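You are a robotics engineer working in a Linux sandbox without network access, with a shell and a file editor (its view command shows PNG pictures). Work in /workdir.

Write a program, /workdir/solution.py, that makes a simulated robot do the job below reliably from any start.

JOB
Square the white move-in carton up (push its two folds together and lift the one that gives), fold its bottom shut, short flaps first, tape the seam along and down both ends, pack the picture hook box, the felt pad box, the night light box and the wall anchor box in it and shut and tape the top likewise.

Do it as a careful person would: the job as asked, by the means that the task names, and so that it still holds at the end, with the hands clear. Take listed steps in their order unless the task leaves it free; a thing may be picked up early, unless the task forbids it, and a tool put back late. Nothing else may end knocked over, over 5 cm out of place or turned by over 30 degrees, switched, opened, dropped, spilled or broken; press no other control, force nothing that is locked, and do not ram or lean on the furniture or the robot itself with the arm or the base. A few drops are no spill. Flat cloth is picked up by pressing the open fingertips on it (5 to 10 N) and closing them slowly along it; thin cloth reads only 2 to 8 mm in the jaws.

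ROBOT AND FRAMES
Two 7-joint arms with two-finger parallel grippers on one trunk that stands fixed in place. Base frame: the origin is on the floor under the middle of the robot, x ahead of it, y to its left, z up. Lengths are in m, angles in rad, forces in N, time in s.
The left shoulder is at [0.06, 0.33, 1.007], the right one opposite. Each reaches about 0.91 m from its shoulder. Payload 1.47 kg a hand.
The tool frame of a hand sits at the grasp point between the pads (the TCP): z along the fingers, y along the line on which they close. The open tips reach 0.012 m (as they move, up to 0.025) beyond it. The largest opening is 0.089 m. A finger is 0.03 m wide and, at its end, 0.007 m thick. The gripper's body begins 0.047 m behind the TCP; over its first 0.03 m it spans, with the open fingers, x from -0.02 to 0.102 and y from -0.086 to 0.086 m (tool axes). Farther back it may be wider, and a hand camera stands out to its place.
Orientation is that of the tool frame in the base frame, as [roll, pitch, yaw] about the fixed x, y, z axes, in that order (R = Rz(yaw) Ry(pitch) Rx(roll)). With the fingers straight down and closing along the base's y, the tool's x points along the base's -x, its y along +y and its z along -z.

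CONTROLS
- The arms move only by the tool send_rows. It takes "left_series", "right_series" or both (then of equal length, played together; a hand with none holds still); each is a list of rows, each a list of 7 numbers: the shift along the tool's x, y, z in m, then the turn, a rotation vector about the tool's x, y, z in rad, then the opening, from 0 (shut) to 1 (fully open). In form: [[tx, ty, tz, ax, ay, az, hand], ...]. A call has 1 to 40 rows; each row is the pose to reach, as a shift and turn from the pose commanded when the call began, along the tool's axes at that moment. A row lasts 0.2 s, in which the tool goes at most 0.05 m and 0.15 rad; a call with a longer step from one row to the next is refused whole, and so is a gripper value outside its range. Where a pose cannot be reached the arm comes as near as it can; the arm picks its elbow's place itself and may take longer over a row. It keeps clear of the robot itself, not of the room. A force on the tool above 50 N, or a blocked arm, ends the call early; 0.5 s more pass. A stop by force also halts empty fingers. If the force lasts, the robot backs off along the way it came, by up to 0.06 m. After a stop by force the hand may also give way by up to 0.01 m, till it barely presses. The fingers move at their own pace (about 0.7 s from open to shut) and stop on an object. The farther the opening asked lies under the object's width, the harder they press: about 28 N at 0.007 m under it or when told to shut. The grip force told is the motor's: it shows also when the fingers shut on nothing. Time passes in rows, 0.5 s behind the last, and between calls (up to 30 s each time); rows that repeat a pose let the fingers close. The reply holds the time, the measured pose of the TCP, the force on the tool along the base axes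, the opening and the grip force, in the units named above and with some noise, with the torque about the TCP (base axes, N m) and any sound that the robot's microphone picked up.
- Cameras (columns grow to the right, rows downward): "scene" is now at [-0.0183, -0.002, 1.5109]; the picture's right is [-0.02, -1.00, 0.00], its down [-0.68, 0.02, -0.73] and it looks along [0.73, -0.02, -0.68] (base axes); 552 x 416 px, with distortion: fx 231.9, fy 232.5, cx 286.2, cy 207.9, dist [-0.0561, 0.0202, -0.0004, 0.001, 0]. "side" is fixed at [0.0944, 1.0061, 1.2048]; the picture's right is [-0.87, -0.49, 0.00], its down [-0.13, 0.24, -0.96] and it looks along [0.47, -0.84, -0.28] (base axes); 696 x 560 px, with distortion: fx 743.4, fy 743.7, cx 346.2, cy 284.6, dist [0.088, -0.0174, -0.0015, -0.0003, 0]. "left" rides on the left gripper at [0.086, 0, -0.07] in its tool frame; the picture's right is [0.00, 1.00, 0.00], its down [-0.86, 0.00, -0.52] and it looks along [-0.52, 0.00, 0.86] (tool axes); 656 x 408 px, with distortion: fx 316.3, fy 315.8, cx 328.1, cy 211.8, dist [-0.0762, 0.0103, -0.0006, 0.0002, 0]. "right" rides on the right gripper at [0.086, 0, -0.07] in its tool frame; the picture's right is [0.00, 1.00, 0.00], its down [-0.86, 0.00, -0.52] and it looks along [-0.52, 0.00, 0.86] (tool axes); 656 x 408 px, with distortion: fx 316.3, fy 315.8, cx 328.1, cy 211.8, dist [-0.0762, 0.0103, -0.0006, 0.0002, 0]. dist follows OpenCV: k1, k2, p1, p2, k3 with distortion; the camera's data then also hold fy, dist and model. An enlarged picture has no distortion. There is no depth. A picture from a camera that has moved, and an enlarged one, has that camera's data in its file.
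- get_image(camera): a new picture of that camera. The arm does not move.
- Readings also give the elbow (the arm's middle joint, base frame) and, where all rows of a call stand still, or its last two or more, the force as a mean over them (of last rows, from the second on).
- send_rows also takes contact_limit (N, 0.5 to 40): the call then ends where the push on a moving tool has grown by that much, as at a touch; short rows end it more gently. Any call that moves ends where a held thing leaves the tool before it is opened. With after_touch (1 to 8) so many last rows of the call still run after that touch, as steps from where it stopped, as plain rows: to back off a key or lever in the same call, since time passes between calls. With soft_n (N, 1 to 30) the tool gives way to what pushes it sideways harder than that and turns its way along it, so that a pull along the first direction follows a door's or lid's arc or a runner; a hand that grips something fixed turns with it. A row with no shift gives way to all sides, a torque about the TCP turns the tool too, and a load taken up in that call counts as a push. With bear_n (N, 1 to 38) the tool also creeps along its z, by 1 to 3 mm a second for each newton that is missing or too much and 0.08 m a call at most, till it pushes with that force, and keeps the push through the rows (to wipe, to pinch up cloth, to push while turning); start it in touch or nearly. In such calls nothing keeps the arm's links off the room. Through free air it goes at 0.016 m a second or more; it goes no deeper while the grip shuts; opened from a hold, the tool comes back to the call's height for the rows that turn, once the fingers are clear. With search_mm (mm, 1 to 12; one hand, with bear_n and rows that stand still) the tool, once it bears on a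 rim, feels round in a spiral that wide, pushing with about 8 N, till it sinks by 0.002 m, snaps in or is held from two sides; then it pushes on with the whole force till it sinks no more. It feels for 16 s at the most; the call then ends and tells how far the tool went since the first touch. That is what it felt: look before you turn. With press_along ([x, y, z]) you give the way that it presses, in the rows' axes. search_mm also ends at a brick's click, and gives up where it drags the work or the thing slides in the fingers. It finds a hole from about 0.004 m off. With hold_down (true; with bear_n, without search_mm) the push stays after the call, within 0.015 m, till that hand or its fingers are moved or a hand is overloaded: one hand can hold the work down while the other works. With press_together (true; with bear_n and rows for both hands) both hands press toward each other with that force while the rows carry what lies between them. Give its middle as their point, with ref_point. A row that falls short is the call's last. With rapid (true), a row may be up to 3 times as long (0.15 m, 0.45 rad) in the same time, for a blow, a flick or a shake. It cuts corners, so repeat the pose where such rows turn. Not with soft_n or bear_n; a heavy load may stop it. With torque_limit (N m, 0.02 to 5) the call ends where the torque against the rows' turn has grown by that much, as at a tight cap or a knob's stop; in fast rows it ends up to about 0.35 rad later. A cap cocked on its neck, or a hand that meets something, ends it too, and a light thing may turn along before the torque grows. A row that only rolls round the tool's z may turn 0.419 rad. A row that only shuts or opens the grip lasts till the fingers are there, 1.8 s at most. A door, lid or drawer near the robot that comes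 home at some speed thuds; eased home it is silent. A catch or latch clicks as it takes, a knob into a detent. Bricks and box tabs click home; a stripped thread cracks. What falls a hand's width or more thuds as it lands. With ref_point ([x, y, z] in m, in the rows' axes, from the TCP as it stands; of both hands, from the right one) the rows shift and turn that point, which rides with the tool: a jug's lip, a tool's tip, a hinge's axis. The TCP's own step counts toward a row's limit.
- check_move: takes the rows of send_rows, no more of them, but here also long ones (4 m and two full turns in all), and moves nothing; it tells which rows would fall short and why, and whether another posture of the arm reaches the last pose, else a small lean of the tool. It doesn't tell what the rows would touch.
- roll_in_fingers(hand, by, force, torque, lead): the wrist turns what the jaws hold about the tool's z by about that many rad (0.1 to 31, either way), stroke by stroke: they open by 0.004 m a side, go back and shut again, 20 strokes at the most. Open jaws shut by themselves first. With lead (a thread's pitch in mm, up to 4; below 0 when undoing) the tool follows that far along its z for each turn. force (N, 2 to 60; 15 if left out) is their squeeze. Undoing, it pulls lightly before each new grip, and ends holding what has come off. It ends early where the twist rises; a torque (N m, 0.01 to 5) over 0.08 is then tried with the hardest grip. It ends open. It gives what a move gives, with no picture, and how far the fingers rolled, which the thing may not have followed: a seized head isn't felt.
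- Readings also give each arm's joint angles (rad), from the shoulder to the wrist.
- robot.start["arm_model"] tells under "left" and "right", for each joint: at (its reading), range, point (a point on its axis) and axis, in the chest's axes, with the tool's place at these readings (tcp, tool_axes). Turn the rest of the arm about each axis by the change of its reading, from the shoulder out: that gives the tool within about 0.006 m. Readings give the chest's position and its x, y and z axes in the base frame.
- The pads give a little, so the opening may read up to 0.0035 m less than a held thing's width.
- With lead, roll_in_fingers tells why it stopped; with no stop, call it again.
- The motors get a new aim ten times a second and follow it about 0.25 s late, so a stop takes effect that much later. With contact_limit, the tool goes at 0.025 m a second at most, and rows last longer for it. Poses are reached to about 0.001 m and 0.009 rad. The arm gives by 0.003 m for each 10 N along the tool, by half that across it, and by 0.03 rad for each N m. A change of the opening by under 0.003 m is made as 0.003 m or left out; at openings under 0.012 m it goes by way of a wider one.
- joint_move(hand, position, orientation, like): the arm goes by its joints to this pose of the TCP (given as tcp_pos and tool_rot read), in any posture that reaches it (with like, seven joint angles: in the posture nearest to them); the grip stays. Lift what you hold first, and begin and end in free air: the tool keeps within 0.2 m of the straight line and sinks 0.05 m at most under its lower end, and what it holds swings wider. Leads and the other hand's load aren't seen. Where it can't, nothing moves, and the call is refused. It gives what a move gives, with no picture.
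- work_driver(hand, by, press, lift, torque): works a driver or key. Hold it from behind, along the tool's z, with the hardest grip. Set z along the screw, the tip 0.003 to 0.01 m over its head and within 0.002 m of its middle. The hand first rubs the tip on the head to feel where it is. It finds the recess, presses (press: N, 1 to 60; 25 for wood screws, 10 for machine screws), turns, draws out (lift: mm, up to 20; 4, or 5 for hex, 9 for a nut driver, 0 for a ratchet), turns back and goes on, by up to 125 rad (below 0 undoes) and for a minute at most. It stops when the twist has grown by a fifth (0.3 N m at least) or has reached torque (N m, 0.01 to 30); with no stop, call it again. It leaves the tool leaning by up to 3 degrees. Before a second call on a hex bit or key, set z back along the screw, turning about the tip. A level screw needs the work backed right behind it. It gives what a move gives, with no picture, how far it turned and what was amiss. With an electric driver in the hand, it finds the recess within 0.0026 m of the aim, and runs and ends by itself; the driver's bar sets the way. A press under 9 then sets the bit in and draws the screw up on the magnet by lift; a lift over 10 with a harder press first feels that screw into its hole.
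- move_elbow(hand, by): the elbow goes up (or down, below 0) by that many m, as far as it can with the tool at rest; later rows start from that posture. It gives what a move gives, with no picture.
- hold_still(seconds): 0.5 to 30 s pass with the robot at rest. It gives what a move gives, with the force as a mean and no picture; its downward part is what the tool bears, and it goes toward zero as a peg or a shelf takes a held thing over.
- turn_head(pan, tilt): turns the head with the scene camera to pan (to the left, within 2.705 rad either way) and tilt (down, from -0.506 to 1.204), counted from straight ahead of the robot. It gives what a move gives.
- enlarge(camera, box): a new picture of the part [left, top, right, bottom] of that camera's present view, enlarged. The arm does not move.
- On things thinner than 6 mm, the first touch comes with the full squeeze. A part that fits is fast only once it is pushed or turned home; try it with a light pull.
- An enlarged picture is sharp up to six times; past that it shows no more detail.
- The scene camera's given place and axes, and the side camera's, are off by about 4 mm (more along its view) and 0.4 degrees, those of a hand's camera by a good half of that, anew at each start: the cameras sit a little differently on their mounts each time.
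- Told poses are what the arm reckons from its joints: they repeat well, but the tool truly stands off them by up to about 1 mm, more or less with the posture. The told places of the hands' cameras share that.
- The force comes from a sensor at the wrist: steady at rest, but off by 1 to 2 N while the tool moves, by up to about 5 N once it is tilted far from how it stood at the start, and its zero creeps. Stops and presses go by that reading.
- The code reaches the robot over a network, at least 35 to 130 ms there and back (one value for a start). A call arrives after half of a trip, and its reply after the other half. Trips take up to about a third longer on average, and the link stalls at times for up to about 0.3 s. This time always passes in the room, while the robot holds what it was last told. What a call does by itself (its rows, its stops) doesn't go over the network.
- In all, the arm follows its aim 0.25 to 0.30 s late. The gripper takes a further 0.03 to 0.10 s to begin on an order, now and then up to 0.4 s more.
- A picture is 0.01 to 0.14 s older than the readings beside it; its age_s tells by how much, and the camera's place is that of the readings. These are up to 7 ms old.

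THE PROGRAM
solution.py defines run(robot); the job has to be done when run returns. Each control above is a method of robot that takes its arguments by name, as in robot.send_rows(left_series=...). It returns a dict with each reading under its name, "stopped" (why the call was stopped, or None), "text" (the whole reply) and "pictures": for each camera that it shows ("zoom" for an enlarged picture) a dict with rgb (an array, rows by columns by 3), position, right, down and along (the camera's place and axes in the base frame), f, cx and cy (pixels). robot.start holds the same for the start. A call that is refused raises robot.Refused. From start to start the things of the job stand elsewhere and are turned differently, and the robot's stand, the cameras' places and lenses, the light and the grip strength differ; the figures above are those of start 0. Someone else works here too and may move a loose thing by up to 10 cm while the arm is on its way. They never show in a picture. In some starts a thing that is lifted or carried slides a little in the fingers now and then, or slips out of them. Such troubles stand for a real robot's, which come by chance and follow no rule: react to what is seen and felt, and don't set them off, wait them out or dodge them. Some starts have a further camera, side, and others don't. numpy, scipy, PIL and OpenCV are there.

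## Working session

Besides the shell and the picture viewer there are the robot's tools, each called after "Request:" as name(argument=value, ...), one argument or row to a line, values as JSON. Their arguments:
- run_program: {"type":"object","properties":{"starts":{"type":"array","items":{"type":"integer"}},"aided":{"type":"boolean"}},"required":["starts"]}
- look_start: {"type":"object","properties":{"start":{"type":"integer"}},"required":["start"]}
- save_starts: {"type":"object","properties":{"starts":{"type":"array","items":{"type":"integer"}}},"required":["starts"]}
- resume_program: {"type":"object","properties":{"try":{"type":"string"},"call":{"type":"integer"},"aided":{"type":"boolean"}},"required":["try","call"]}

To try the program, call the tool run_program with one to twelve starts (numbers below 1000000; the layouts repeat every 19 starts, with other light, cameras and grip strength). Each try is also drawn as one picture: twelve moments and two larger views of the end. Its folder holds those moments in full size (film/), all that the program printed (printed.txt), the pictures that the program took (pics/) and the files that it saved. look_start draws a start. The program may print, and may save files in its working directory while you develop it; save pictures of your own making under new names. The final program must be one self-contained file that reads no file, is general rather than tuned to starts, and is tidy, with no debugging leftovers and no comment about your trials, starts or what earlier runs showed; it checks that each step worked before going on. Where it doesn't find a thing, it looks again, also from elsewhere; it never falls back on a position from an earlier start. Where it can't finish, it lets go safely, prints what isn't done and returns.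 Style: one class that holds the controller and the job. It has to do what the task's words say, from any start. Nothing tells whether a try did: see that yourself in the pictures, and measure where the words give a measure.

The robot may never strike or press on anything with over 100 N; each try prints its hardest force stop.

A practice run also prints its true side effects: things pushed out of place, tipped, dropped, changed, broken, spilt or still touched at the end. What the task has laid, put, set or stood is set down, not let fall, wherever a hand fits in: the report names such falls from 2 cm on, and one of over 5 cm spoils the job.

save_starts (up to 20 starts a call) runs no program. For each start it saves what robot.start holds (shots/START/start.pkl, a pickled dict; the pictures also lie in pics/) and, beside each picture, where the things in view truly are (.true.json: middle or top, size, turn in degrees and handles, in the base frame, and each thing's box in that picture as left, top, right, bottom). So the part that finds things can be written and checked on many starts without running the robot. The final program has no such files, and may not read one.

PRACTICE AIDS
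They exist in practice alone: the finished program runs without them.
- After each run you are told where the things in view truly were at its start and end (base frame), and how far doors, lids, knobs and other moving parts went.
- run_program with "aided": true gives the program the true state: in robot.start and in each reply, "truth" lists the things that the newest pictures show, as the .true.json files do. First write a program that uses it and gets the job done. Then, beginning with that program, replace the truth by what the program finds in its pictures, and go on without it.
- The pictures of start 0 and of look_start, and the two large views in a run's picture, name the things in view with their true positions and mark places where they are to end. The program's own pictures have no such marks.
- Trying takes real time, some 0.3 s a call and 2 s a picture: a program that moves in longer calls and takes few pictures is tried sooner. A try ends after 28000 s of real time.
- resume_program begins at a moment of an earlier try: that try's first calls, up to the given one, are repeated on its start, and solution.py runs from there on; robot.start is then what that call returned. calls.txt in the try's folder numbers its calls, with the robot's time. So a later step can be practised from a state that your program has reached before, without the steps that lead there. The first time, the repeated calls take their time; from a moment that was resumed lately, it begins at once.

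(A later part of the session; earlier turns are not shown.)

```bash
cd /workdir && cat src/a_head.py
```

```text
"""Square up a flat carton, tape its bottom, pack four small boxes and tape its top."""
import contextlib
import math
import re
from collections import namedtuple
from functools import partial
from itertools import takewhile

import cv2
import numpy as np
from scipy.optimize import least_squares
from scipy.spatial.transform import Rotation

HANDS = ("left", "right")
SIDES = {"left": 1, "right": -1}
UP = np.array([0.0, 0.0, 1.0])
AHEAD = np.array([1.0, 0.0, 0.0])
TABLE = 0.74
LEFT_HALF, RIGHT_HALF = np.array([0.68, 0.14, TABLE]), np.array([0.68, -0.48, TABLE])

# The carton: walls between their creases, card and flaps.
LENGTH, WIDTH, HEIGHT, CARD, FLAP = 0.22, 0.15, 0.102, 0.0035, 0.075
SHORT_HINGE = HEIGHT / 2 - 0.004          # above the walls' middle
SHEAR = 2                                 # degrees by which the creases spring back with the short flaps folded in
FLAT = (LENGTH + WIDTH, HEIGHT + 2 * FLAP)
FLAT_TOP = TABLE + 0.008
ON_FLAPS = TABLE + FLAP + HEIGHT / 2      # height of the walls' middle, bottom up
ON_END = TABLE + (LENGTH + CARD) / 2      # the same, standing on an end
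UPRIGHT = TABLE + (HEIGHT + CARD) / 2     # the same, standing on its bottom

# How its upper flaps may stand: the left, the near, the right and the far one, in degrees inward.
ALL_UP, LONG_UP, SHORT_UP = (0, 0, 0, 0), (0, None, 0, None), (None, 0, None, 0)
FAR_UP, AJAR, SHUT = (None, None, None, 0), (45, None, 45, None), (None,) * 4
SHORT_SPRUNG = ((None, 55, None, 0), (None, 55, None, 55))
SPREAD = {"left": -35, "right": -85}      # beyond where the long flaps rest while the carton is packed

# The boxes in packing order, with the colours of their lids. They go into two stacks across the seam.
Box = namedtuple("Box", "name length width height label stripe")
BOXES = (
    Box("picture hook box", 0.082, 0.052, 0.034, "yellow", "black"),
    Box("felt pad box", 0.084, 0.048, 0.028, "green", "white"),
    Box("night light box", 0.078, 0.056, 0.038, "azure", "yellow"),
    Box("wall anchor box", 0.080, 0.050, 0.033, "red", "white"),
)
BOARD = TABLE + 0.009                     # what they lie on at first
FLOOR = TABLE + 0.009                     # of the upright carton
STACKS = ((0.032, 26), (-0.043, 0))       # near edge along the seam, and the lean that clears the end wall
BOX_PITCH = 20                            # of the fingers, which keeps the camera above the carton's rim

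# The tape gun lying on its side; x runs from the middle of its roll toward its tip.
GUN = namedtuple("Tool", "name")("tape gun")
GUN_GRIP = np.array([-0.083, -0.0255, TABLE + 0.036])
GUN_RIM = np.array([0.106, -0.064, TABLE + 0.001])   # what it leans on when it is tilted
GUN_BUTT = np.array([-0.1885, -0.0255, TABLE + 0.029])
ROLLER = np.array([0.108, -0.0595, TABLE + 0.030])
ROLLER_RADIUS = 0.0125
HANDLE = (0.023, 0.033)                   # as the jaws read it, across and from top to bottom
HUB_RADIUS, ROLL_RADIUS, ROLL_TOP = 0.0365, 0.054, TABLE + 0.055
# How it comes to rest after a fall, and to where it is then tipped: rolled about its handle, with its tip raised.
ON_PLATE = (0, 0)
GUN_RESTS = {ON_PLATE: ON_PLATE, (90, 7): (38, 3), (180, 4): (260, 0), (270, 21): (332, 6)}
HANDLE_HOLDS = ((0.07, 20, 0), (0.07, 0, 180), (0.07, 35, 0), (0.07, -15, 180), (0.03, 20, 0), (0.03, 0, 180),
                (0.03, -30, 180), (0.07, 50, 0), (0.03, 50, 0))      # from the butt, lean toward it, camera's heading
TAPE_ENDS = {ON_FLAPS: 0.066, UPRIGHT: 0.050}        # how far the roller goes down an end wall
NEAR_LEAN = 63                            # of the gun at the near wall, which it then meets almost end on

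OPEN = 0.089
FAST, EASY, SLOW = 0.04, 0.012, 0.004     # metres a row
SHOULDERS = {"left": np.array([0.06, 0.33, 1.007]), "right": np.array([0.06, -0.33, 1.007])}
PARKED = {"left": np.array([0.38, 0.64, 1.08]), "right": np.array([0.38, -0.64, 1.08])}
LEAST_TWIST = {"left": -225.0, "right": -170.0}
HAND_CORNERS = np.array([(x, y * side, z) for side in (-1, 1) for x, y, z in (
    (0.0, 0.09, -0.055), (0.108, 0.02, -0.068), (-0.058, 0.02, -0.122), (-0.038, 0.051, -0.15))])
SIGHT_DOUBT = np.array([0.006] * 3 + [0.007] * 3)    # of the scene camera's place and axes
LENS_DOUBT = np.linspace(0.96, 1.04, 9)              # of a hand camera's scale

MAP_CORNER, MAP_CELL, MAP_SHAPE = np.array([0.25, -0.9]), 0.004, (220, 380)

Pose = namedtuple("Pose", "at axes gap", defaults=(None,))
Place = namedtuple("Place", "x y yaw")
Shape = namedtuple("Shape", "base rise flaps", defaults=((),))


class Trouble(Exception):
    """A step has not worked."""


class OutOfReach(Trouble):
    """An arm has fallen short of its pose."""


def sin(degrees):
    return math.sin(math.radians(degrees))


def cos(degrees):
    return math.cos(math.radians(degrees))


def wrap(degrees, period=360.0):
    return (degrees + period / 2) % period - period / 2


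def unit(vector):
    return np.asarray(vector, float) / np.linalg.norm(vector)


def heading(degrees):
    return np.array([cos(degrees), sin(degrees), 0.0])


def bearing(vector):
    return math.degrees(math.atan2(vector[1], vector[0]))


def point(place, along=0.0, across=0.0, z=0.0):
    """A point given in the frame of a thing on the table; z is its height above the floor."""
    c, s = cos(place.yaw), sin(place.yaw)
    return np.array([place.x + along * c - across * s, place.y + along * s + across * c, z])


def between(start, end, share):
    return Place(*(a + (b - a) * share for a, b in zip(start, end)))


def apart(one, other):
    return math.hypot(one.x - other.x, one.y - other.y)


def frame(z, x):
    """Tool axes with the fingers along z and the camera toward x."""
    z = unit(z)
    x = unit(x - z * (x @ z))
    y = np.array([z[1] * x[2] - z[2] * x[1], z[2] * x[0] - z[0] * x[2], z[0] * x[1] - z[1] * x[0]])
    return np.column_stack([x, y, z])


def leaning(toward, degrees, camera):
    """Tool axes with the fingers down and the wrist leaning toward a direction."""
    return frame(-UP * cos(degrees) - toward * sin(degrees), camera)


def finger_reach(gap):
    """How far the fingertips stand beyond the TCP at this opening."""
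    return math.sqrt(0.055 ** 2 - (gap / 2 - 0.009) ** 2) - 0.0298


def tips_at(at, axes, gap=0.0):
    """The pose that has the middle between the fingertips at this point."""
    return Pose(at - axes[:, 2] * finger_reach(gap), axes, gap)


def touching(at, normal, axes, gap=0.0):
    """The pose whose fingertips just touch the face that has this point and normal."""
    depth = 0.014 * abs(axes[:, 0] @ normal) + (gap / 2 + 0.007) * abs(axes[:, 1] @ normal)
    return tips_at(at + normal * depth, axes, gap)


def shifted(pose, by):
    return pose._replace(at=pose.at + by)


def joined(outer, inner):
    """A pose that is given in the frame of another, in the frame that holds that one."""
    return Pose(outer.at + outer.axes @ inner.at, outer.axes @ inner.axes, inner.gap)


def inverse(pose):
    return Pose(-pose.axes.T @ pose.at, pose.axes.T, pose.gap)


def crosswise(place):
    """The direction across a thing that points away from the robot."""
    return heading(wrap(place.yaw + 90, 180))


def lying_pose(place, z=0.0):
    return Pose(point(place, z=z), frame(UP, heading(place.yaw)))


def swing_twist(axes):
    """Split tool axes into the tilt from straight down and the camera's heading."""
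    z = axes[:, 2]
    level = math.hypot(z[0], z[1])
    swing = np.array([z[1], -z[0], 0.0]) * (math.atan2(level, -z[2]) / max(level, 1e-9))
    return swing, bearing(Rotation.from_rotvec(-swing).apply(axes[:, 0]))


def from_swing_twist(swing, twist):
    return Rotation.from_rotvec(swing).as_matrix() @ frame(-UP, heading(twist))


def turn_between(one, other):
    return Rotation.from_matrix(one.T @ other).as_rotvec()


def spare_reach(hand, pose):
    """How far the wrist stays inside the range of its arm, neither stretched nor folded."""
    z = pose.axes[:, 2]
    offset = pose.at - 0.247 * z - SHOULDERS[hand]
    axial = offset @ z
    span = np.hypot(axial, np.sqrt(np.maximum((offset ** 2).sum(-1) - axial ** 2, 0.0)) - 0.076)
    return np.minimum(0.645 - span, span - 0.125)


def within_reach(hand, pose, spare=0.012):
    """A pose in free air, drawn toward the shoulder as far as the arm needs."""
    back = unit((SHOULDERS[hand] - pose.at) * [1, 1, 0])
    for distance in np.arange(0.0, 0.2, 0.002):
        if spare_reach(hand, shifted(pose, back * distance)) > spare:
            return shifted(pose, back * distance)
    return pose


def spare_room(carton, pose):
    """How far a hand stays from the upright carton and its spread flaps."""
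    corners = pose.at + HAND_CORNERS @ pose.axes.T
    along, across = local(carton, corners)
    side = WIDTH / 2 + np.interp(corners[:, 2], [UPRIGHT + HEIGHT / 2, UPRIGHT + HEIGHT / 2 + FLAP], [0.003, 0.035])
    return np.max([abs(along) - LENGTH / 2, abs(across) - side, corners[:, 2] - TABLE - HEIGHT - FLAP], axis=0).min()


def corrected(picture, error):
    """The picture with its camera shifted and turned."""
    turn = Rotation.from_rotvec(error[3:])
    return dict(picture, position=picture["position"] + error[:3],
                **{key: turn.apply(picture[key]) for key in ("right", "down", "along")})


def magnified(picture, scale):
    """The picture with its camera's focal length scaled."""
    return dict(picture, f=picture["f"] * scale, fy=picture["fy"] * scale)


def project(picture, points):
    """Pixels (column, row) of points in the base frame."""
    offset = np.asarray(points, float) - np.asarray(picture["position"])
    depth = np.maximum(offset @ np.asarray(picture["along"]), 1e-3)
    x = np.clip(offset @ np.asarray(picture["right"]) / depth, -2.0, 2.0)
    y = np.clip(offset @ np.asarray(picture["down"]) / depth, -2.0, 2.0)
    if picture.get("dist") is not None:
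        k1, k2, p1, p2, k3 = picture["dist"]
        r = x * x + y * y
        bulge = 1 + r * (k1 + r * (k2 + r * k3))
        x, y = (x * bulge + 2 * p1 * x * y + p2 * (r + 2 * x * x),
                y * bulge + 2 * p2 * x * y + p1 * (r + 2 * y * y))
    return np.stack([picture["cx"] + picture["f"] * x,
                     picture["cy"] + (picture.get("fy") or picture["f"]) * y], -1)


def sight_lines(picture, pixels):
    """The directions in which the camera sees these pixels."""
    lens = np.array([[picture["f"], 0, picture["cx"]],
                     [0, picture.get("fy") or picture["f"], picture["cy"]],
                     [0, 0, 1]])
    level = cv2.undistortPoints(np.float64(pixels)[:, None], lens, np.float64(picture.get("dist", np.zeros(5))))[:, 0]
    return picture["along"] + level @ np.array([picture["right"], picture["down"]])


def sample(image, pixels, border=cv2.BORDER_REPLICATE):
    pixels = np.atleast_2d(pixels).astype(np.float32)
    grid = pixels if pixels.ndim == 3 else pixels[None]
    values = cv2.remap(image, grid[..., 0], grid[..., 1], cv2.INTER_LINEAR, borderMode=border)
    return values if pixels.ndim == 3 else values[0]


def placed(place, points):
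    """Points of a thing's own frame in the base frame."""
    c, s = cos(place.yaw), sin(place.yaw)
    return np.asarray(points) @ np.array([[c, s, 0], [-s, c, 0], [0, 0, 1]]) + [place.x, place.y, 0]


def local(place, points):
    """Points of the base frame along and across a thing."""
    offset = points - point(place)
    return offset @ heading(place.yaw), offset @ heading(place.yaw + 90)


def lattice(xs, ys, z):
    x, y = np.meshgrid(xs, ys, indexing="ij")
    return np.stack([x, y, np.full_like(x, z)], -1)


def patch(back, front, right, left):
    """Points that fill a rectangle in a thing's own frame."""
    along, across = (np.linspace(a, b, 2 + int((b - a) / 0.03)) for a, b in ((back, front), (right, left)))
    return lattice(along, across, 0.0).reshape(-1, 3)


MAP = lattice(*(MAP_CORNER[i] + MAP_CELL * np.arange(MAP_SHAPE[i]) for i in range(2)), 0.0)


def plan_view(picture, z):
    """The picture as a map of the level plane at height z; black where it is not seen."""
    return sample(picture["rgb"], project(picture, MAP + z * UP), cv2.BORDER_CONSTANT)


def colours(rgb):
    """Masks of the colours that tell the things apart."""
    r, g, b = np.moveaxis(np.log(rgb.astype(np.float32) + 8), -1, 0)
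    seen = rgb.max(-1) > 0
    return {
        "blue": (b - r > 0.22) & (b - g > 0.05),
        "azure": (b - r > 0.6) & (b - g > 0.22) & (b > math.log(90)),
        "white": (abs(b - r) < 0.22) & (abs(g - r) < 0.15) & (g > math.log(105)),
        "red": (r - g > 0.6) & (g - b < 0.25),
        "orange": (r - b > 0.75) & (g - b > 0.3) & (r - g > 0.28),
        "yellow": (g - b > 0.6) & (r - g < 0.28),
        "green": (g - r > 0.22) & (g - b > 0.1),
        "black": seen & (rgb.max(-1) < 75),
        "seen": seen,
    }


def best_shift(layers, weights):
    """Score and spot of the best match of weight maps, one a layer."""
    shares = [cv2.filter2D(np.float32(layer), -1, np.float32(weight / weight.sum()), borderType=cv2.BORDER_CONSTANT)
              for layer, weight in zip(layers, weights)]
    score = np.prod(np.maximum(shares, 0.0), axis=0) ** (1 / len(layers))
    return float(score.max()), *MAP[np.unravel_index(score.argmax(), score.shape)][:2]


def best_match(layers, stencil, radius, yaws):
    """Place and score of the best match of a stencil, which gives one weight map a layer."""
    cells = np.arange(-round(radius / MAP_CELL), round(radius / MAP_CELL) + 1) * MAP_CELL
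    x, y = np.meshgrid(cells, cells, indexing="ij")
    score, *place = max((*best_shift(layers, stencil(x * cos(yaw) + y * sin(yaw), y * cos(yaw) - x * sin(yaw))), yaw)
                        for yaw in yaws)
    return Place(*place), score


def outline(corners, closed=True):
    corners = [np.asarray(corner, float) for corner in corners]
    return list(zip(corners, corners[1:] + corners[:1] * closed))


def rectangle(length, width, z):
    return outline([(a * length / 2, b * width / 2, z) for a, b in ((1, 1), (-1, 1), (-1, -1), (1, -1))])


def circle(radius, z):
    return outline([heading(angle) * radius + UP * z for angle in range(0, 360, 15)])


def flat_panel(end, hinge, z):
    """The free edges of a panel of the flat carton's top layer; its fold, at height z, stands out beyond its flaps."""
    fold, cut, rim = end * (FLAT[0] + CARD) / 2, end * (FLAT[0] - CARD) / 2, hinge + FLAP + CARD / 2
    flaps = [[(cut, side * hinge, z), (cut, side * rim, z), ((WIDTH - LENGTH) / 2, side * rim, FLAT_TOP + CARD)]
             for side in (-1, 1)]
    return [edge for line in ([(fold, -hinge, z), (fold, hinge, z)], *flaps) for edge in outline(line, closed=False)]


FLAT_EDGES = flat_panel(-1, SHORT_HINGE, FLAT_TOP - CARD / 2) + flat_panel(1, HEIGHT / 2, FLAT_TOP + CARD)
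GUN_EDGES = circle(ROLL_RADIUS, ROLL_TOP) + circle(HUB_RADIUS, ROLL_TOP) + [
    (np.array([-0.185, side, z]), np.array([-0.065, side, z]))
    for side, z in ((-0.0375, TABLE + 0.04), (-0.0135, TABLE + 0.02))]
HUB_SPOKES = np.array([np.outer(np.arange(0.02, 0.06, 0.0002), heading(angle)) + ROLL_TOP * UP
                       for angle in range(0, 360, 2)])
GUN_PADS = Pose(GUN_GRIP, frame(heading(90), AHEAD))


def filled(edges, low, high):
    """Points that fill the prism over a convex, anticlockwise outline between these heights above the table."""
    grid = np.mgrid[-0.2:0.13:0.0025, -0.08:0.06:0.0025, low:high:0.0025].reshape(3, -1).T + TABLE * UP
    return grid[np.all([np.cross(b - a, grid - a)[:, 2] > 0 for a, b in edges], axis=0)]


GUN_PARTS = (      # the red hub and handle, the orange tape, and the plate
    np.vstack([filled(circle(HUB_RADIUS, 0.0), 0.003, 0.057),
               filled(rectangle(0.126, 0.024, 0.0), 0.012, 0.047) + (GUN_BUTT + 0.063 * AHEAD) * [1, 1, 0]]),
    np.vstack([filled(circle(ROLL_RADIUS, 0.0), 0.005, 0.054),
               filled(outline([(0.045, 0.025, 0), (0.096, -0.07, 0), (0.12, -0.064, 0)]), 0.005, 0.054)]),
    filled(outline([(-0.076, 0.014, 0), (-0.076, -0.04, 0), (0.106, -0.064, 0), (0.029, 0.014, 0)]), 0.0, 0.003))
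GUN_POINTS = np.vstack(GUN_PARTS)


def resting(roll, pitch):
    """The gun on the table with its roll over the origin, turned by these angles."""
    turn = Rotation.from_euler("xy", [roll, -pitch], degrees=True).as_matrix()
    x, y, _ = turn @ UP * ROLLER[2]
    return Pose(np.array([-x, -y, TABLE - (GUN_POINTS @ turn[2]).min()]), turn)


def gun_stencils(eye, place, rest, yaws):
    """For each yaw, where a map of the table shows the gun's red, its orange, and neither on and round it."""
    gun, middle = resting(*rest), round(0.3 / MAP_CELL)
    points = gun.at + GUN_POINTS @ gun.axes.T
    order = points[:, 2].argsort()
    labels = np.repeat([1, 2, 3], [len(part) for part in GUN_PARTS])[order]
    for yaw in yaws:
        rays = placed(place._replace(yaw=yaw), points[order]) - eye
        cells = (eye + rays * (TABLE - eye[2]) / rays[:, 2:] - point(place))[:, :2] / MAP_CELL
        shown = np.zeros((2 * middle + 1,) * 2, np.uint8)
        shown[tuple(np.clip(np.round(cells).astype(int) + middle, 0, 2 * middle).T)] = labels
        around = (cv2.dilate(shown, np.ones((9, 9), np.uint8)) > 0) & (shown == 0)
        yield yaw, (shown == 1, shown == 2, (shown == 3) | around)


def match_gun(picture, guess, rests, turn, step):
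    """The best match of the gun, seen as from the place guessed: its score, its rest and its place."""
    masks = colours(plan_view(picture, TABLE))
    layers = (masks["red"], masks["orange"], ~masks["red"] & ~masks["orange"])
    yaws = guess.yaw + np.arange(-turn, turn, step)
    score, *place, rest = max((*best_shift(layers, weights), yaw, rest) for rest in rests
                              for yaw, weights in gun_stencils(picture["position"], guess, rest, yaws))
    return score, rest, Place(*place)


def over_handle(rest, along, pitch, turn):
    """The hand on the handle of the fallen gun, leaning toward its butt, in the frame of its place."""
    gun = resting(*rest)
    spot = gun.at + gun.axes @ (GUN_BUTT + along * AHEAD)
    spot[2] = max(TABLE + 0.005, spot[2] - 0.018)
    return touching(spot, UP, leaning(-AHEAD, pitch, heading(turn)), 0.03)._replace(gap=0.0)


def on_gun(pitch):
    """The hand on the gun's handle, in the gun's frame."""
    return Pose(GUN_GRIP, leaning(-AHEAD, pitch, AHEAD), 0.0)


def slipped(hold, along, turn, aside=0.0):
    """A hold on the gun after that has slid along the pads and turned between them (in rad)."""
    pads = joined(GUN_PADS, inverse(lying_pose(Place(along, 0.0, math.degrees(turn)), aside)))
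    return joined(pads, joined(inverse(GUN_PADS), hold))


def upright_hold(gun):
    """The most upright hold that is in reach: it leaves the wrist most room at the carton's near wall."""
    holds = [on_gun(pitch) for pitch in range(0, 36, 5)]
    return next((hold for hold in holds if spare_reach("right", joined(lying_pose(gun), hold)) > 0.012), holds[-1])


def block(length, width, height, foot=TABLE):
    return Shape(np.array([corner for corner, _ in rectangle(length, width, foot)]), UP * height)


def tube(angle):
    """The carton on its side with its end walls raised by this angle, in the frame of the flat."""
    fold = np.array([-FLAT[0] / 2, -FLAT[1] / 2, TABLE + CARD / 2])
    wall = np.array([WIDTH * cos(angle), 0.0, WIDTH * sin(angle) + CARD])
    return Shape(fold + [0 * AHEAD, LENGTH * AHEAD, LENGTH * AHEAD + wall, wall], np.array([0.0, FLAT[1], 0.0]))


def standing(middle, angles, shear=SHEAR):
    """The carton with its walls' middle at this height and those upper flaps that have an angle."""
    base, rise, _ = block(LENGTH + CARD, WIDTH + CARD, middle + HEIGHT / 2 - TABLE)
    base[:, 0] += base[:, 1] * sin(shear if middle == ON_FLAPS else -shear)
    flaps = [(a + 0.005 * unit(b - a), b - 0.005 * unit(b - a),
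              FLAP * (UP * cos(angle) - unit((a + b) * [1, 1, 0]) * sin(angle)))
             for (a, b), angle in zip(outline(base + rise), angles) if angle is not None]
    return Shape(base, rise, flaps)


ENDWISE = Shape(block(HEIGHT + FLAP, WIDTH + CARD, 0.0).base - FLAP / 2 * AHEAD, (LENGTH + CARD) * UP)


def seen_edges(picture, place, shape):
    """The edges of those faces of a prism that look toward the camera, and the outlines of its flaps."""
    def keyed(lines):
        return {tuple(np.round(a + b, 4)): (a, b) for a, b in lines}

    base, rise, flaps = shape
    eye = np.array([*local(place, np.asarray(picture["position"])), picture["position"][2]])
    edges = {}
    for face in [base, base + rise] + [np.array([a, b, b + rise, a + rise]) for a, b in outline(base)]:
        normal = unit(np.cross(face[1] - face[0], face[2] - face[1]))
        normal *= np.sign(normal @ (face.mean(0) - base.mean(0) - rise / 2))
        if normal @ unit(eye - face.mean(0)) > 0.08:
            edges.update(keyed(outline(face)))
    for a, b, flap in flaps:
        edges.pop(*keyed([(a, b)]), None)
        edges.update(keyed(outline([a, a + flap, b + flap, b], closed=False)))
    return list(edges.values())


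def fit_edges(picture, edges, guess, shift, turn):
    """Slide and turn a thing's edges onto those in the picture: its place and the share that is seen."""
    points, directions = [], []
    spacing = sum(np.linalg.norm(b - a) for a, b in edges) / 130
    for a, b in edges:
        count = max(1, round(np.linalg.norm(b - a) / spacing))
        points += [a + (b - a) * (i + 0.5) / count for i in range(count)]
        directions += [unit(b - a)] * count
    points, directions = np.array(points), np.array(directions)
    size = np.sqrt((points[:, :2] ** 2).sum(1).mean())
    metres = np.linalg.norm(placed(guess, points.mean(0)) - picture["position"]) / picture["f"]
    image = np.log(picture["rgb"].astype(np.float32) + 25)

    def contrast(view, place, offsets, across):
        pixels = project(picture, placed(place, points)[None] + offsets[:, None])
        tangent = project(picture, placed(place, points + 0.001 * directions)) - project(picture, placed(place, points))
        normal = tangent[:, ::-1] * [1, -1] * across / (np.linalg.norm(tangent, axis=1, keepdims=True) + 1e-9)
        jump = np.linalg.norm(sample(view, pixels + normal) - sample(view, pixels - normal), axis=-1)
        return jump / (jump + 0.25)

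    step = max(min(shift / 5, size / 22), 0.8 * metres)
    leads = [guess]
    while True:
        across = max(1.2, step / metres)
        view = cv2.GaussianBlur(image, (0, 0), 0.6 * across)
        span = np.arange(-round(shift / step), round(shift / step) + 1) * step
        offsets = lattice(span, span, 0.0).reshape(-1, 3)
        yaw_step = math.degrees(step / size)
        found = []
        for lead in leads:
            for k in range(-round(turn / yaw_step), round(turn / yaw_step) + 1):
                turned = lead._replace(yaw=lead.yaw + k * yaw_step)
                scores = contrast(view, turned, offsets, across).mean(1)
                found += [(scores[i], Place(turned.x + offsets[i, 0], turned.y + offsets[i, 1], turned.yaw))
                          for i in np.argsort(scores)[-12:]]
        leads = []
        for _, place in sorted(found, reverse=True):
            if len(leads) < 4 and all(apart(place, other) + size * abs(math.radians(place.yaw - other.yaw))
                                      > 2.5 * step for other in leads):
                leads.append(place)
        if step < 0.6 * metres:
            seen = contrast(view, leads[0], np.zeros((1, 3)), 1.5) > 0.25
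            return leads[0], float(seen.mean())
        shift, turn, step = step, yaw_step * (turn > 0), step / 2
```

```bash
cd /workdir && cat src/b_ctrl.py src/c_see.py
```

```text
class CartonJob:
    """The two arms, the cameras and the steps of the job."""

    def __init__(self, robot):
        self.robot = robot
        self.reply = robot.start
        self.aim = {hand: self.pose(hand) for hand in HANDS}
        self.zero = {hand: np.zeros(3) for hand in HANDS}
        self.held = {hand: None for hand in HANDS}
        self.sounds = ""
        self.sight_error, self.sightings = np.zeros(6), []
        self.overview = self.clearance = self.table_edge = None
        self.carton = self.shape = self.flaps = self.bottom_near = self.taping_spot = None
        self.gun = self.gun_home = self.first_slip = None
        self.middle, self.top_folded = ON_FLAPS, False
        self.gun_hold = self.first_hold = self.box_grip = self.last_box = None

    # Moving the arms

    def call(self, control, **arguments):
        reply = getattr(self.robot, control)(**arguments)
        if "left_tcp_pos" in reply:
            self.reply = reply
        self.sounds += " ".join(line for line in reply["text"].splitlines() if line.startswith("heard"))
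        return reply

    def pose(self, hand):
        axes = Rotation.from_euler("xyz", self.reply[f"{hand}_tool_rot"]).as_matrix()
        return Pose(np.array(self.reply[f"{hand}_tcp_pos"]), axes, self.reply[f"{hand}_width"])

    def tare(self, *hands):
        for hand in hands:
            self.zero[hand] = np.array(self.reply[f"{hand}_ft_force"])

    def force(self, hand):
        """The force that the hand exerts, counted from its last taring."""
        return self.zero[hand] - self.reply[f"{hand}_ft_force"]

    def wait(self, seconds):
        self.call("hold_still", seconds=seconds)

    def rows(self, paths, speed, turn):
        """Cut the hands' paths into rows that are played together."""
        rows, last = [], {hand: self.aim[hand] for hand in paths}
        for poses in zip(*paths.values()):
            goal = {hand: pose._replace(gap=last[hand].gap) if pose.gap is None else pose
                    for hand, pose in zip(paths, poses)}
            turns = {hand: turn_between(last[hand].axes, goal[hand].axes) for hand in paths}
            count = math.ceil(max(max(np.linalg.norm(goal[hand].at - last[hand].at) / speed,
                                      np.linalg.norm(turns[hand]) / turn, 1.0) for hand in paths))
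            for share in np.arange(1, count + 1) / count:
                rows.append({hand: Pose(last[hand].at + (goal[hand].at - last[hand].at) * share,
                                        last[hand].axes @ Rotation.from_rotvec(turns[hand] * share).as_matrix(),
                                        goal[hand].gap) for hand in paths})
            last = goal
        return rows

    def send(self, rows, **options):
        """One call of send_rows; returns why it ended early, if it did."""
        series = {}
        for hand in rows[0]:
            start = self.aim[hand]
            series[f"{hand}_series"] = [
                [*map(float, start.axes.T @ (row[hand].at - start.at)),
                 *map(float, turn_between(start.axes, row[hand].axes)),
                 float(np.clip(row[hand].gap / OPEN, 0.0, 1.0))] for row in rows]
        reply = self.call("send_rows", **series, **options)
        self.aim.update(rows[-1])
        reason = reply["stopped"] or next((line for line in reply["text"].splitlines() if "out of reach" in line), None)
        if reason:
            for hand in HANDS if reply["stopped"] else rows[0]:
                self.aim[hand] = self.pose(hand)._replace(gap=self.aim[hand].gap)
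        for hand in HANDS:
            self.check_grip(hand)
        return reason

    def check_grip(self, hand):
        """See that a hand still has what it holds; where the grip has gone slack, the fingers get time to catch it."""
        def slack():
            return self.pose(hand).gap < 0.005 or self.reply[f"{hand}_finger_force"] < 2.0

        thing = self.held[hand]
        if thing and slack():
            self.wait(2)
            if slack():
                self.held[hand] = None
            raise Trouble(f"the {thing.name} has slipped in the {hand} hand")

    def move(self, paths, speed=FAST, turn=0.12):
        """Take each hand of paths through its poses, all in step."""
        rows, shortfalls = self.rows(paths, speed, turn), 0
        while rows:
            batch = rows[:min(40, int(2.8 / turn))]
            reason = self.send(batch)
            if not reason:
                rows = rows[len(batch):]
                continue
            done = int(re.search(r"row (\d+)", reason + " row 1").group(1))
            if "out of reach" in reason:
                shortfalls += 1
                if shortfalls > 8 or any(np.linalg.norm(self.aim[hand].at - goal.at) > 0.012
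                                         or np.linalg.norm(turn_between(self.aim[hand].axes, goal.axes)) > 0.06
                                         for hand, goal in batch[done - 1].items()):
                    raise OutOfReach(reason)
            elif "left the tool" in reason:
                done = min(done, len(rows) - 1)
            else:
                raise Trouble(reason)
            rows = self.rows({hand: [row[hand] for row in rows[done:]] for hand in paths}, speed * 1.01, turn * 1.01)

    def go(self, hand, *poses, speed=FAST, turn=0.12):
        self.move({hand: poses}, speed, turn)

    def nudge(self, hand, by, speed=EASY):
        self.go(hand, shifted(self.aim[hand], by), speed=speed)

    def grip(self, hand, gap):
        """Open or shut the jaws where they are; returns the opening reached."""
        self.go(hand, self.aim[hand]._replace(gap=gap))
        return self.pose(hand).gap

    def touch(self, hand, by, newtons=2.0):
        """Move until the hand meets something; returns whether it did."""
        rows = self.rows({hand: [shifted(self.aim[hand], by)]}, 0.002, 0.1)[:40]
        return bool(self.send(rows, contact_limit=newtons))

    def press(self, hand, direction, newtons, limit, give=0.0008, excess=0.2):
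        """Push on by short steps, which leave the other hand's hold alone; returns whether the force is reached."""
        gone = step = 0.0
        for _ in range(20):
            missing = newtons - self.force(hand) @ direction
            if -excess < missing / newtons < 0.2:
                return True
            if missing * step < 0:
                give /= 2
            step = float(np.clip(missing * give, -0.006, 0.006))
            gone += step
            if gone > limit:
                break
            self.nudge(hand, direction * step, SLOW)
        return False

    def hold_down(self, hand, newtons, give=0.0008, limit=0.022):
        if not self.press(hand, -UP, newtons, limit, give):
            raise Trouble(f"the {hand} hand finds nothing firm to press on")

    def way(self, hand, goal, height):
        """A way through free air, no lower than height, that keeps the wrist within its turn."""
        start = self.aim[hand]
        (swing, twist), (goal_swing, goal_twist) = swing_twist(start.axes), swing_twist(goal.axes)
        wound = bearing(start.at - SHOULDERS[hand]) + SIDES[hand] * math.degrees(self.reply[f"{hand}_joint angles"][6])
        twist = wound + wrap(twist - wound)
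        goal_twist = LEAST_TWIST[hand] + (goal_twist - LEAST_TWIST[hand]) % 360
        begin, end = (pose.at + UP * max(0.0, height - pose.at[2]) for pose in (start, goal))
        poses = [within_reach(hand, Pose(begin + (end - begin) * share,
                                         from_swing_twist(swing + (goal_swing - swing) * share,
                                                          twist + (goal_twist - twist) * share), goal.gap))
                 for share in np.linspace(0, 1, 7)]
        return [poses[0]._replace(gap=start.gap)] + poses[1:] + [within_reach(hand, goal)]

    def travel(self, goals, height):
        """Take hands through free air to their goals; an arm that gets stuck goes by its joints."""
        try:
            self.move({hand: self.way(hand, goal, height) for hand, goal in goals.items()})
        except OutOfReach:
            for hand, goal in goals.items():
                self.swing(hand, self.way(hand, goal, height)[-2])
                self.go(hand, *self.way(hand, goal, height)[-2:])
        for hand in goals:      # A row that falls short under load leaves the robot with another aim than is noted.
            if not self.held[hand] and np.linalg.norm(self.pose(hand).at - self.aim[hand].at) > 0.003:
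                goal, self.aim[hand] = self.aim[hand], self.pose(hand)._replace(gap=self.aim[hand].gap)
                self.go(hand, goal)

    def swing(self, hand, pose):
        """Go to a pose by the joints, into the posture with the elbow up and the wrist unwound."""
        azimuth = bearing(pose.at - SHOULDERS[hand])
        twist = wrap(swing_twist(pose.axes)[1] - azimuth)
        like = [-SIDES[hand] * math.radians(azimuth), 0.1, 0.0, 1.7, 0.0, 1.4, SIDES[hand] * math.radians(twist)]
        try:
            self.call("joint_move", hand=hand, position=pose.at.tolist(), like=like,
                      orientation=Rotation.from_matrix(pose.axes).as_euler("xyz").tolist())
        except self.robot.Refused as refusal:
            raise OutOfReach(f"the {hand} arm finds no way: {refusal}") from refusal
        self.aim[hand] = self.pose(hand)._replace(gap=self.aim[hand].gap)

    def parked(self, hand):
        return np.linalg.norm(self.aim[hand].at - PARKED[hand]) < 0.01

    def park(self, *hands, height=1.06):
        """Take hands out of the view, and undo the twist that the arms gather on their ways."""
        goals = {hand: Pose(PARKED[hand], frame(-UP, AHEAD)) for hand in hands if not self.parked(hand)}
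        if goals:
            self.travel(goals, height)
        for hand, goal in goals.items():
            if max(abs(self.reply[f"{hand}_joint angles"][joint]) for joint in (2, 4)) > 0.35:
                with contextlib.suppress(OutOfReach):
                    self.swing(hand, goal)

    # Looking

    def picture(self, control, **arguments):
        picture = dict(next(iter(self.call(control, **arguments)["pictures"].values())))
        return corrected(picture, self.sight_error) if arguments["camera"] == "scene" else picture

    def correct_sight(self, seen, true):
        """Correct the scene camera by a point that it has seen and a hand camera has measured from nearby."""
        def misfit(error):
            camera = corrected(self.overview, error - self.sight_error)
            misses = [(project(camera, spot) - pixel) / 0.35 for pixel, spot in self.sightings]
            return np.hstack([*misses, error / SIGHT_DOUBT])

        self.sightings.append((project(self.overview, seen), true))
        error = least_squares(misfit, self.sight_error).x
        self.overview, self.sight_error = corrected(self.overview, error - self.sight_error), error

    def look_around(self):
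        self.overview = self.picture("get_image", camera="scene")
        return self.overview

    def look_at(self, spot, radius):
        """An enlarged picture of the scene camera."""
        rows, columns = self.overview["rgb"].shape[:2]
        half = self.overview["f"] * radius / ((spot - self.overview["position"]) @ self.overview["along"])
        half = np.minimum([half, half * rows / columns], [columns / 2, rows / 2])
        middle = np.clip(project(self.overview, spot), half, [columns, rows] - half)
        return self.picture("enlarge", camera="scene", box=[int(v) for v in (*(middle - half), *(middle + half))])

    def views(self, hand, spot):
        """Pictures of the table: from the head, first round this spot, and then from a hand held over it."""
        yield self.look_at(spot, 0.4)
        self.park(*HANDS)
        yield self.look_around()
        for half in (LEFT_HALF, RIGHT_HALF):
            yield self.look_at(half, 0.45)
        self.travel({hand: Pose(np.array([0.45, spot[1], 1.1]), leaning(-AHEAD, 45, AHEAD), OPEN)}, 1.06)
        picture = self.picture("get_image", camera=hand)
        self.park(hand)
        yield picture

    def find_flat(self):
        """The flat carton; its yaw points from the fold that stays down to the fold that lifts."""
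        def stencil(along, across):
            outside = np.maximum(abs(along) - FLAT[0] / 2, abs(across) - FLAT[1] / 2)
            return outside < 0, (outside >= 0) & (outside < 0.02)

        for view in self.views("right", (LEFT_HALF + 2 * RIGHT_HALF) / 3):
            masks = colours(plan_view(view, FLAT_TOP))
            rough, score = best_match([masks["white"], masks["blue"]], stencil, 0.26, range(-180, 0, 4))
            if score < 0.7:
                continue
            picture = self.look_at(point(rough, z=FLAT_TOP), 0.32)
            flat, seen = fit_edges(picture, rectangle(*FLAT, FLAT_TOP), rough, 0.02, 5)
            if seen < 0.6:
                continue
            grey = picture["rgb"].mean(-1).astype(np.float32)
            slots = []
            for side in (-1, 1):
                strip = lattice(side * (LENGTH - WIDTH) / 2 + np.linspace(-0.008, 0.008, 17),
                                np.r_[-0.115:-0.06:0.005, 0.065:0.12:0.005], FLAT_TOP)
                shade = np.median(sample(grey, project(picture, placed(flat, strip))), axis=1)
                slots.append(shade.min() / shade.max())
            flat = flat if slots[0] < slots[1] else flat._replace(yaw=flat.yaw + 180)
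            return fit_edges(picture, FLAT_EDGES, flat, 0.01, 2)[0]
        raise Trouble("the flat carton is not to be seen")

    def fit_flat(self, guess):
        """The flat carton where it should be, or else wherever it has got to."""
        picture = self.look_at(point(guess, z=FLAT_TOP), 0.32)
        flat, seen = fit_edges(picture, FLAT_EDGES, guess, 0.025, 6)
        return flat if seen > 0.6 else self.find_flat()

    def look_at_shape(self, place, shape, margin):
        corners = placed(place, np.vstack(seen_edges(self.overview, place, shape)))
        return self.look_at((corners.min(0) + corners.max(0)) / 2, 0.24 + margin)

    def find_shape(self, shapes):
        """Which of these shapes the carton has, and its place: near the last, or wherever it has got to."""
        fits, guess = [], self.carton
        for shift, turn, handicap in ((0.02, 8, 0.0), (0.12, 24, 0.08)):
            picture = self.look_at_shape(guess, list(shapes.values())[len(shapes) // 2], shift)
            for name, shape in shapes.items():
                place, seen = fit_edges(picture, seen_edges(picture, guess, shape), guess, shift, turn)
                fits.append((seen - handicap, name, place))
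            seen, name, place = max(fits, key=lambda fit: fit[0])
            if seen > 0.8:
                break
        if seen < 0.58:
            raise Trouble("the carton does not stand as it should")
        self.carton, self.shape = place, shapes[name]
        return name

    def glimpse(self, shape, shift, turn):
        """The place of the carton while the hands hide a part of it, or None."""
        picture = self.look_at_shape(self.carton, shape, 0.75 * shift)
        place, seen = fit_edges(picture, seen_edges(picture, self.carton, shape), self.carton, shift, turn)
        return place if seen > 0.4 else None

    def stays_put(self):
        place = self.glimpse(self.shape, 0.11, 0)
        return place is not None and apart(place, self.carton) < 0.006

    def find_tube(self):
        """Look at the carton on its side; returns how far its end walls are raised."""
        return self.find_shape({angle: tube(angle) for angle in (2, 15, 30, 45, 60, 72, 82, 90, 98, 106)})

    def find_carton(self, middle, *flaps, shears=(SHEAR,)):
        """Look where the standing carton is now; its upper flaps stand at one of these sets of angles."""
        self.flaps, _ = self.find_shape({(angles, shear): standing(middle, angles, shear)
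                                         for angles in flaps for shear in shears})
        return self.carton

    def find_open_tube(self):
        return self.find_carton(ON_FLAPS, ALL_UP, shears=range(-12, 13, 4))

    def find_box(self, box):
        """A box by the colours of its lid, wherever it lies outside the carton."""
        def stencil(along, across):
            outside = np.maximum(abs(along) - box.length / 2, abs(across) - box.width / 2)
            stripe = across > 0.27 * box.width
            return (outside < 0) & ~stripe, (outside < 0) & stripe, (outside > 0.004) & (outside < 0.016)

        def match(picture):
            masks = colours(plan_view(picture, BOARD + box.height))
            along, across = local(self.carton, MAP)
            label = masks[box.label] & ((abs(along) > LENGTH / 2) | (abs(across) > WIDTH / 2))
            return best_match([label, masks[box.stripe], ~label], stencil, 0.07, range(-180, 180, 6))

        for view in self.views("left", LEFT_HALF):
            rough, score = match(view)
            if score > 0.35:
                picture = self.look_at(point(rough, z=BOARD + box.height), 0.15)
                rough, score = match(picture)
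                place, seen = max((self.fit_box(picture, box, rough._replace(yaw=rough.yaw + turn), 0.026)
                                   for turn in (0, 90)), key=lambda fit: fit[1])
                if score > 0.5 and seen > 0.7:
                    return place
        raise Trouble(f"the {box.name} is not to be seen")

    @staticmethod
    def fit_box(picture, box, guess, shift):
        shapes = [block(box.length, box.width, box.height, foot) for foot in (BOARD, TABLE)]
        return max((fit_edges(picture, seen_edges(picture, guess, shape), guess, shift, 12) for shape in shapes),
                   key=lambda fit: fit[1])

    def find_gun(self):
        """The middle of the gun's roll, and the way that its tip points."""
        def stencil(along, across):
            radius = np.hypot(along, across)
            handle = (abs(along + 0.125) < 0.055) & (abs(across - GUN_GRIP[1]) < 0.012)
            return radius < 0.03, (radius > 0.038) & (radius < 0.052), handle

        for view in self.views("right", RIGHT_HALF):
            masks = colours(plan_view(view, TABLE + 0.05))
            rough, score = best_match([masks["red"], masks["orange"], masks["red"]], stencil, 0.2, range(-180, 180, 6))
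            gun = self.fit_gun(rough) if score > 0.6 else None
            if gun:
                return gun
        raise Trouble("the tape gun is not to be seen")

    def find_fallen_gun(self):
        """How the gun rests and where, whichever side it has fallen on."""
        matches = []
        for view in self.views("right", RIGHT_HALF):
            _, _, place = match_gun(view, Place(*RIGHT_HALF[:2], 0.0), GUN_RESTS, 180, 12)
            _, rest, place = match_gun(view, place, GUN_RESTS, 180, 6)
            matches.append(match_gun(view, place, [rest], 6, 1.5))
            if matches[-1][0] > 0.74:
                break
        score, rest, place = max(matches)
        if score < 0.6:
            raise Trouble("the tape gun is not to be seen")
        return rest, place

    def fit_gun(self, guess):
        """The gun if it lies on its plate close to this place, or None."""
        picture = self.look_at(point(guess, -0.05, z=TABLE + 0.04), 0.2)
        gun, seen = fit_edges(picture, GUN_EDGES, guess, 0.015, 8)
        handle = project(picture, placed(gun, GUN_BUTT + np.outer(np.linspace(0.015, 0.11, 9), AHEAD)))
        return gun if seen > 0.55 and colours(sample(picture["rgb"], handle))["red"].mean() > 0.7 else None

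    def find_slip(self):
        """How the held gun lies between the pads, by the dark groove round its hub in the hand camera's picture."""
        def misfit(slip):
            to_gun = joined(slipped(self.first_hold, *slip), inverse(self.pose("right")))
            eye, ways = to_gun.at + to_gun.axes @ picture["position"], lines @ to_gun.axes.T
            return np.linalg.norm(eye[:2] + ways[:, :2] * (ROLL_TOP - eye[2]) / ways[:, 2:], axis=1) - HUB_RADIUS

        picture = self.picture("get_image", camera="right")
        shade = np.log(cv2.blur(np.float32(picture["rgb"][..., 1]), (5, 5)) + 8)
        grooves = cv2.morphologyEx(shade, cv2.MORPH_BLACKHAT, np.ones((21, 21), np.uint8))
        gun = joined(self.pose("right"), inverse(self.gun_hold))
        spokes = project(picture, gun.at + HUB_SPOKES @ gun.axes.T)
        depths = sample(grooves, spokes, cv2.BORDER_CONSTANT)
        rim = spokes[np.arange(len(spokes)), depths.argmax(1)][depths.max(1) > 0.2]
        if len(rim) > 30:
            lines = sight_lines(picture, rim)
            fit = least_squares(misfit, np.zeros(3), loss="soft_l1", f_scale=0.0003)
            if np.mean(abs(fit.fun) < 0.001) > 0.6 and abs(fit.x[2]) < 0.008:
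                return fit.x[:2]
        raise Trouble("the tape gun hangs askew in the hand")

    def check_hold(self):
        """Allow for how far the gun has slid and turned between the pads; returns whether that is little."""
        slip = self.find_slip() - self.first_slip
        self.gun_hold = slipped(self.first_hold, *slip)
        return abs(slip[0]) < 0.012 and abs(slip[1]) < 0.15

    def map_table(self, flat=None):
        """Chart the table's front edge and how far each spot lies from anything but the flat carton."""
        view = plan_view(self.look_around(), TABLE)
        masks = colours(view)
        bare = masks["blue"] & ~masks["azure"]
        if flat:
            light = np.where(bare, view[..., 2], 0)[:, abs(MAP[0, :, 1] + 0.15) < 0.4]
            rows = np.percentile(light, 70, axis=1)
            self.table_edge = MAP[np.argmax(rows > 0.75 * np.median(light[light > 0])), 0, 0]
            along, across = local(flat, MAP)
            bare |= (abs(along) < FLAT[0] / 2 + 0.014) & (abs(across) < FLAT[1] / 2 + 0.014)
        taken = ~bare & (MAP[..., 0] > self.table_edge + 0.015)
        taken = cv2.morphologyEx(np.uint8(taken), cv2.MORPH_OPEN, np.ones((8, 8), np.uint8))
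        along, across = local(self.gun, MAP)
        taken[np.hypot(along, across) < 0.056] = 1
        taken[(along > -0.19) & (along < 0.12) & (abs(across - GUN_GRIP[1]) < 0.015)] = 1
        self.clearance = MAP_CELL * (cv2.distanceTransform(1 - taken, cv2.DIST_L2, 5)
                                     - cv2.distanceTransform(taken, cv2.DIST_L2, 5))

    def room(self, points):
        """How far the nearest of each set of points stays from other things."""
        return sample(self.clearance, ((points[..., :2] - MAP_CORNER) / MAP_CELL)[..., ::-1]).min(-1)

    def best_spot(self, wish, yaws, zones, foot, poses, swept=None, butt=None):
        """The place near wish with room in its zones, the table under its foot and its poses in reach.

        The points of swept need room on the way there, and the point butt keeps off the right shoulder.
        """
        grid = lattice(wish.x % 0.01 + np.arange(0.42, 0.76, 0.01), wish.y + np.arange(-0.25, 0.25, 0.01), 0.0)
        grid, best = grid.reshape(-1, 3), (-np.inf, wish)
        for yaw in yaws:
            origin = Place(0.0, 0.0, yaw)
            margins = [self.room(grid[:, None] + placed(origin, zones)),
                       grid[:, 0] + placed(origin, foot)[:, 0].min() - self.table_edge]
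            margins += [spare_reach(hand, shifted(pose, grid)) for hand, pose in poses(origin)]
            for share in (0.25, 0.5, 0.75) if swept is not None else ():
                passing = grid[:, None] * share + placed(between(wish, origin, share), swept)
                margins.append(self.room(passing) + 0.012)
            if butt is not None:
                margins.append(np.linalg.norm(grid + placed(origin, butt) - SHOULDERS["right"], axis=1) - 0.17)
            score = (np.minimum(np.min(margins, axis=0), 0.015) * 30 + np.minimum(margins, 0.03).sum(0)
                     - np.linalg.norm(grid - point(wish), axis=1) - 0.002 * abs(yaw - wish.yaw))
            if score.max() > best[0]:
                best = (score.max(), Place(*grid[score.argmax(), :2], yaw))
        return best[1]
```

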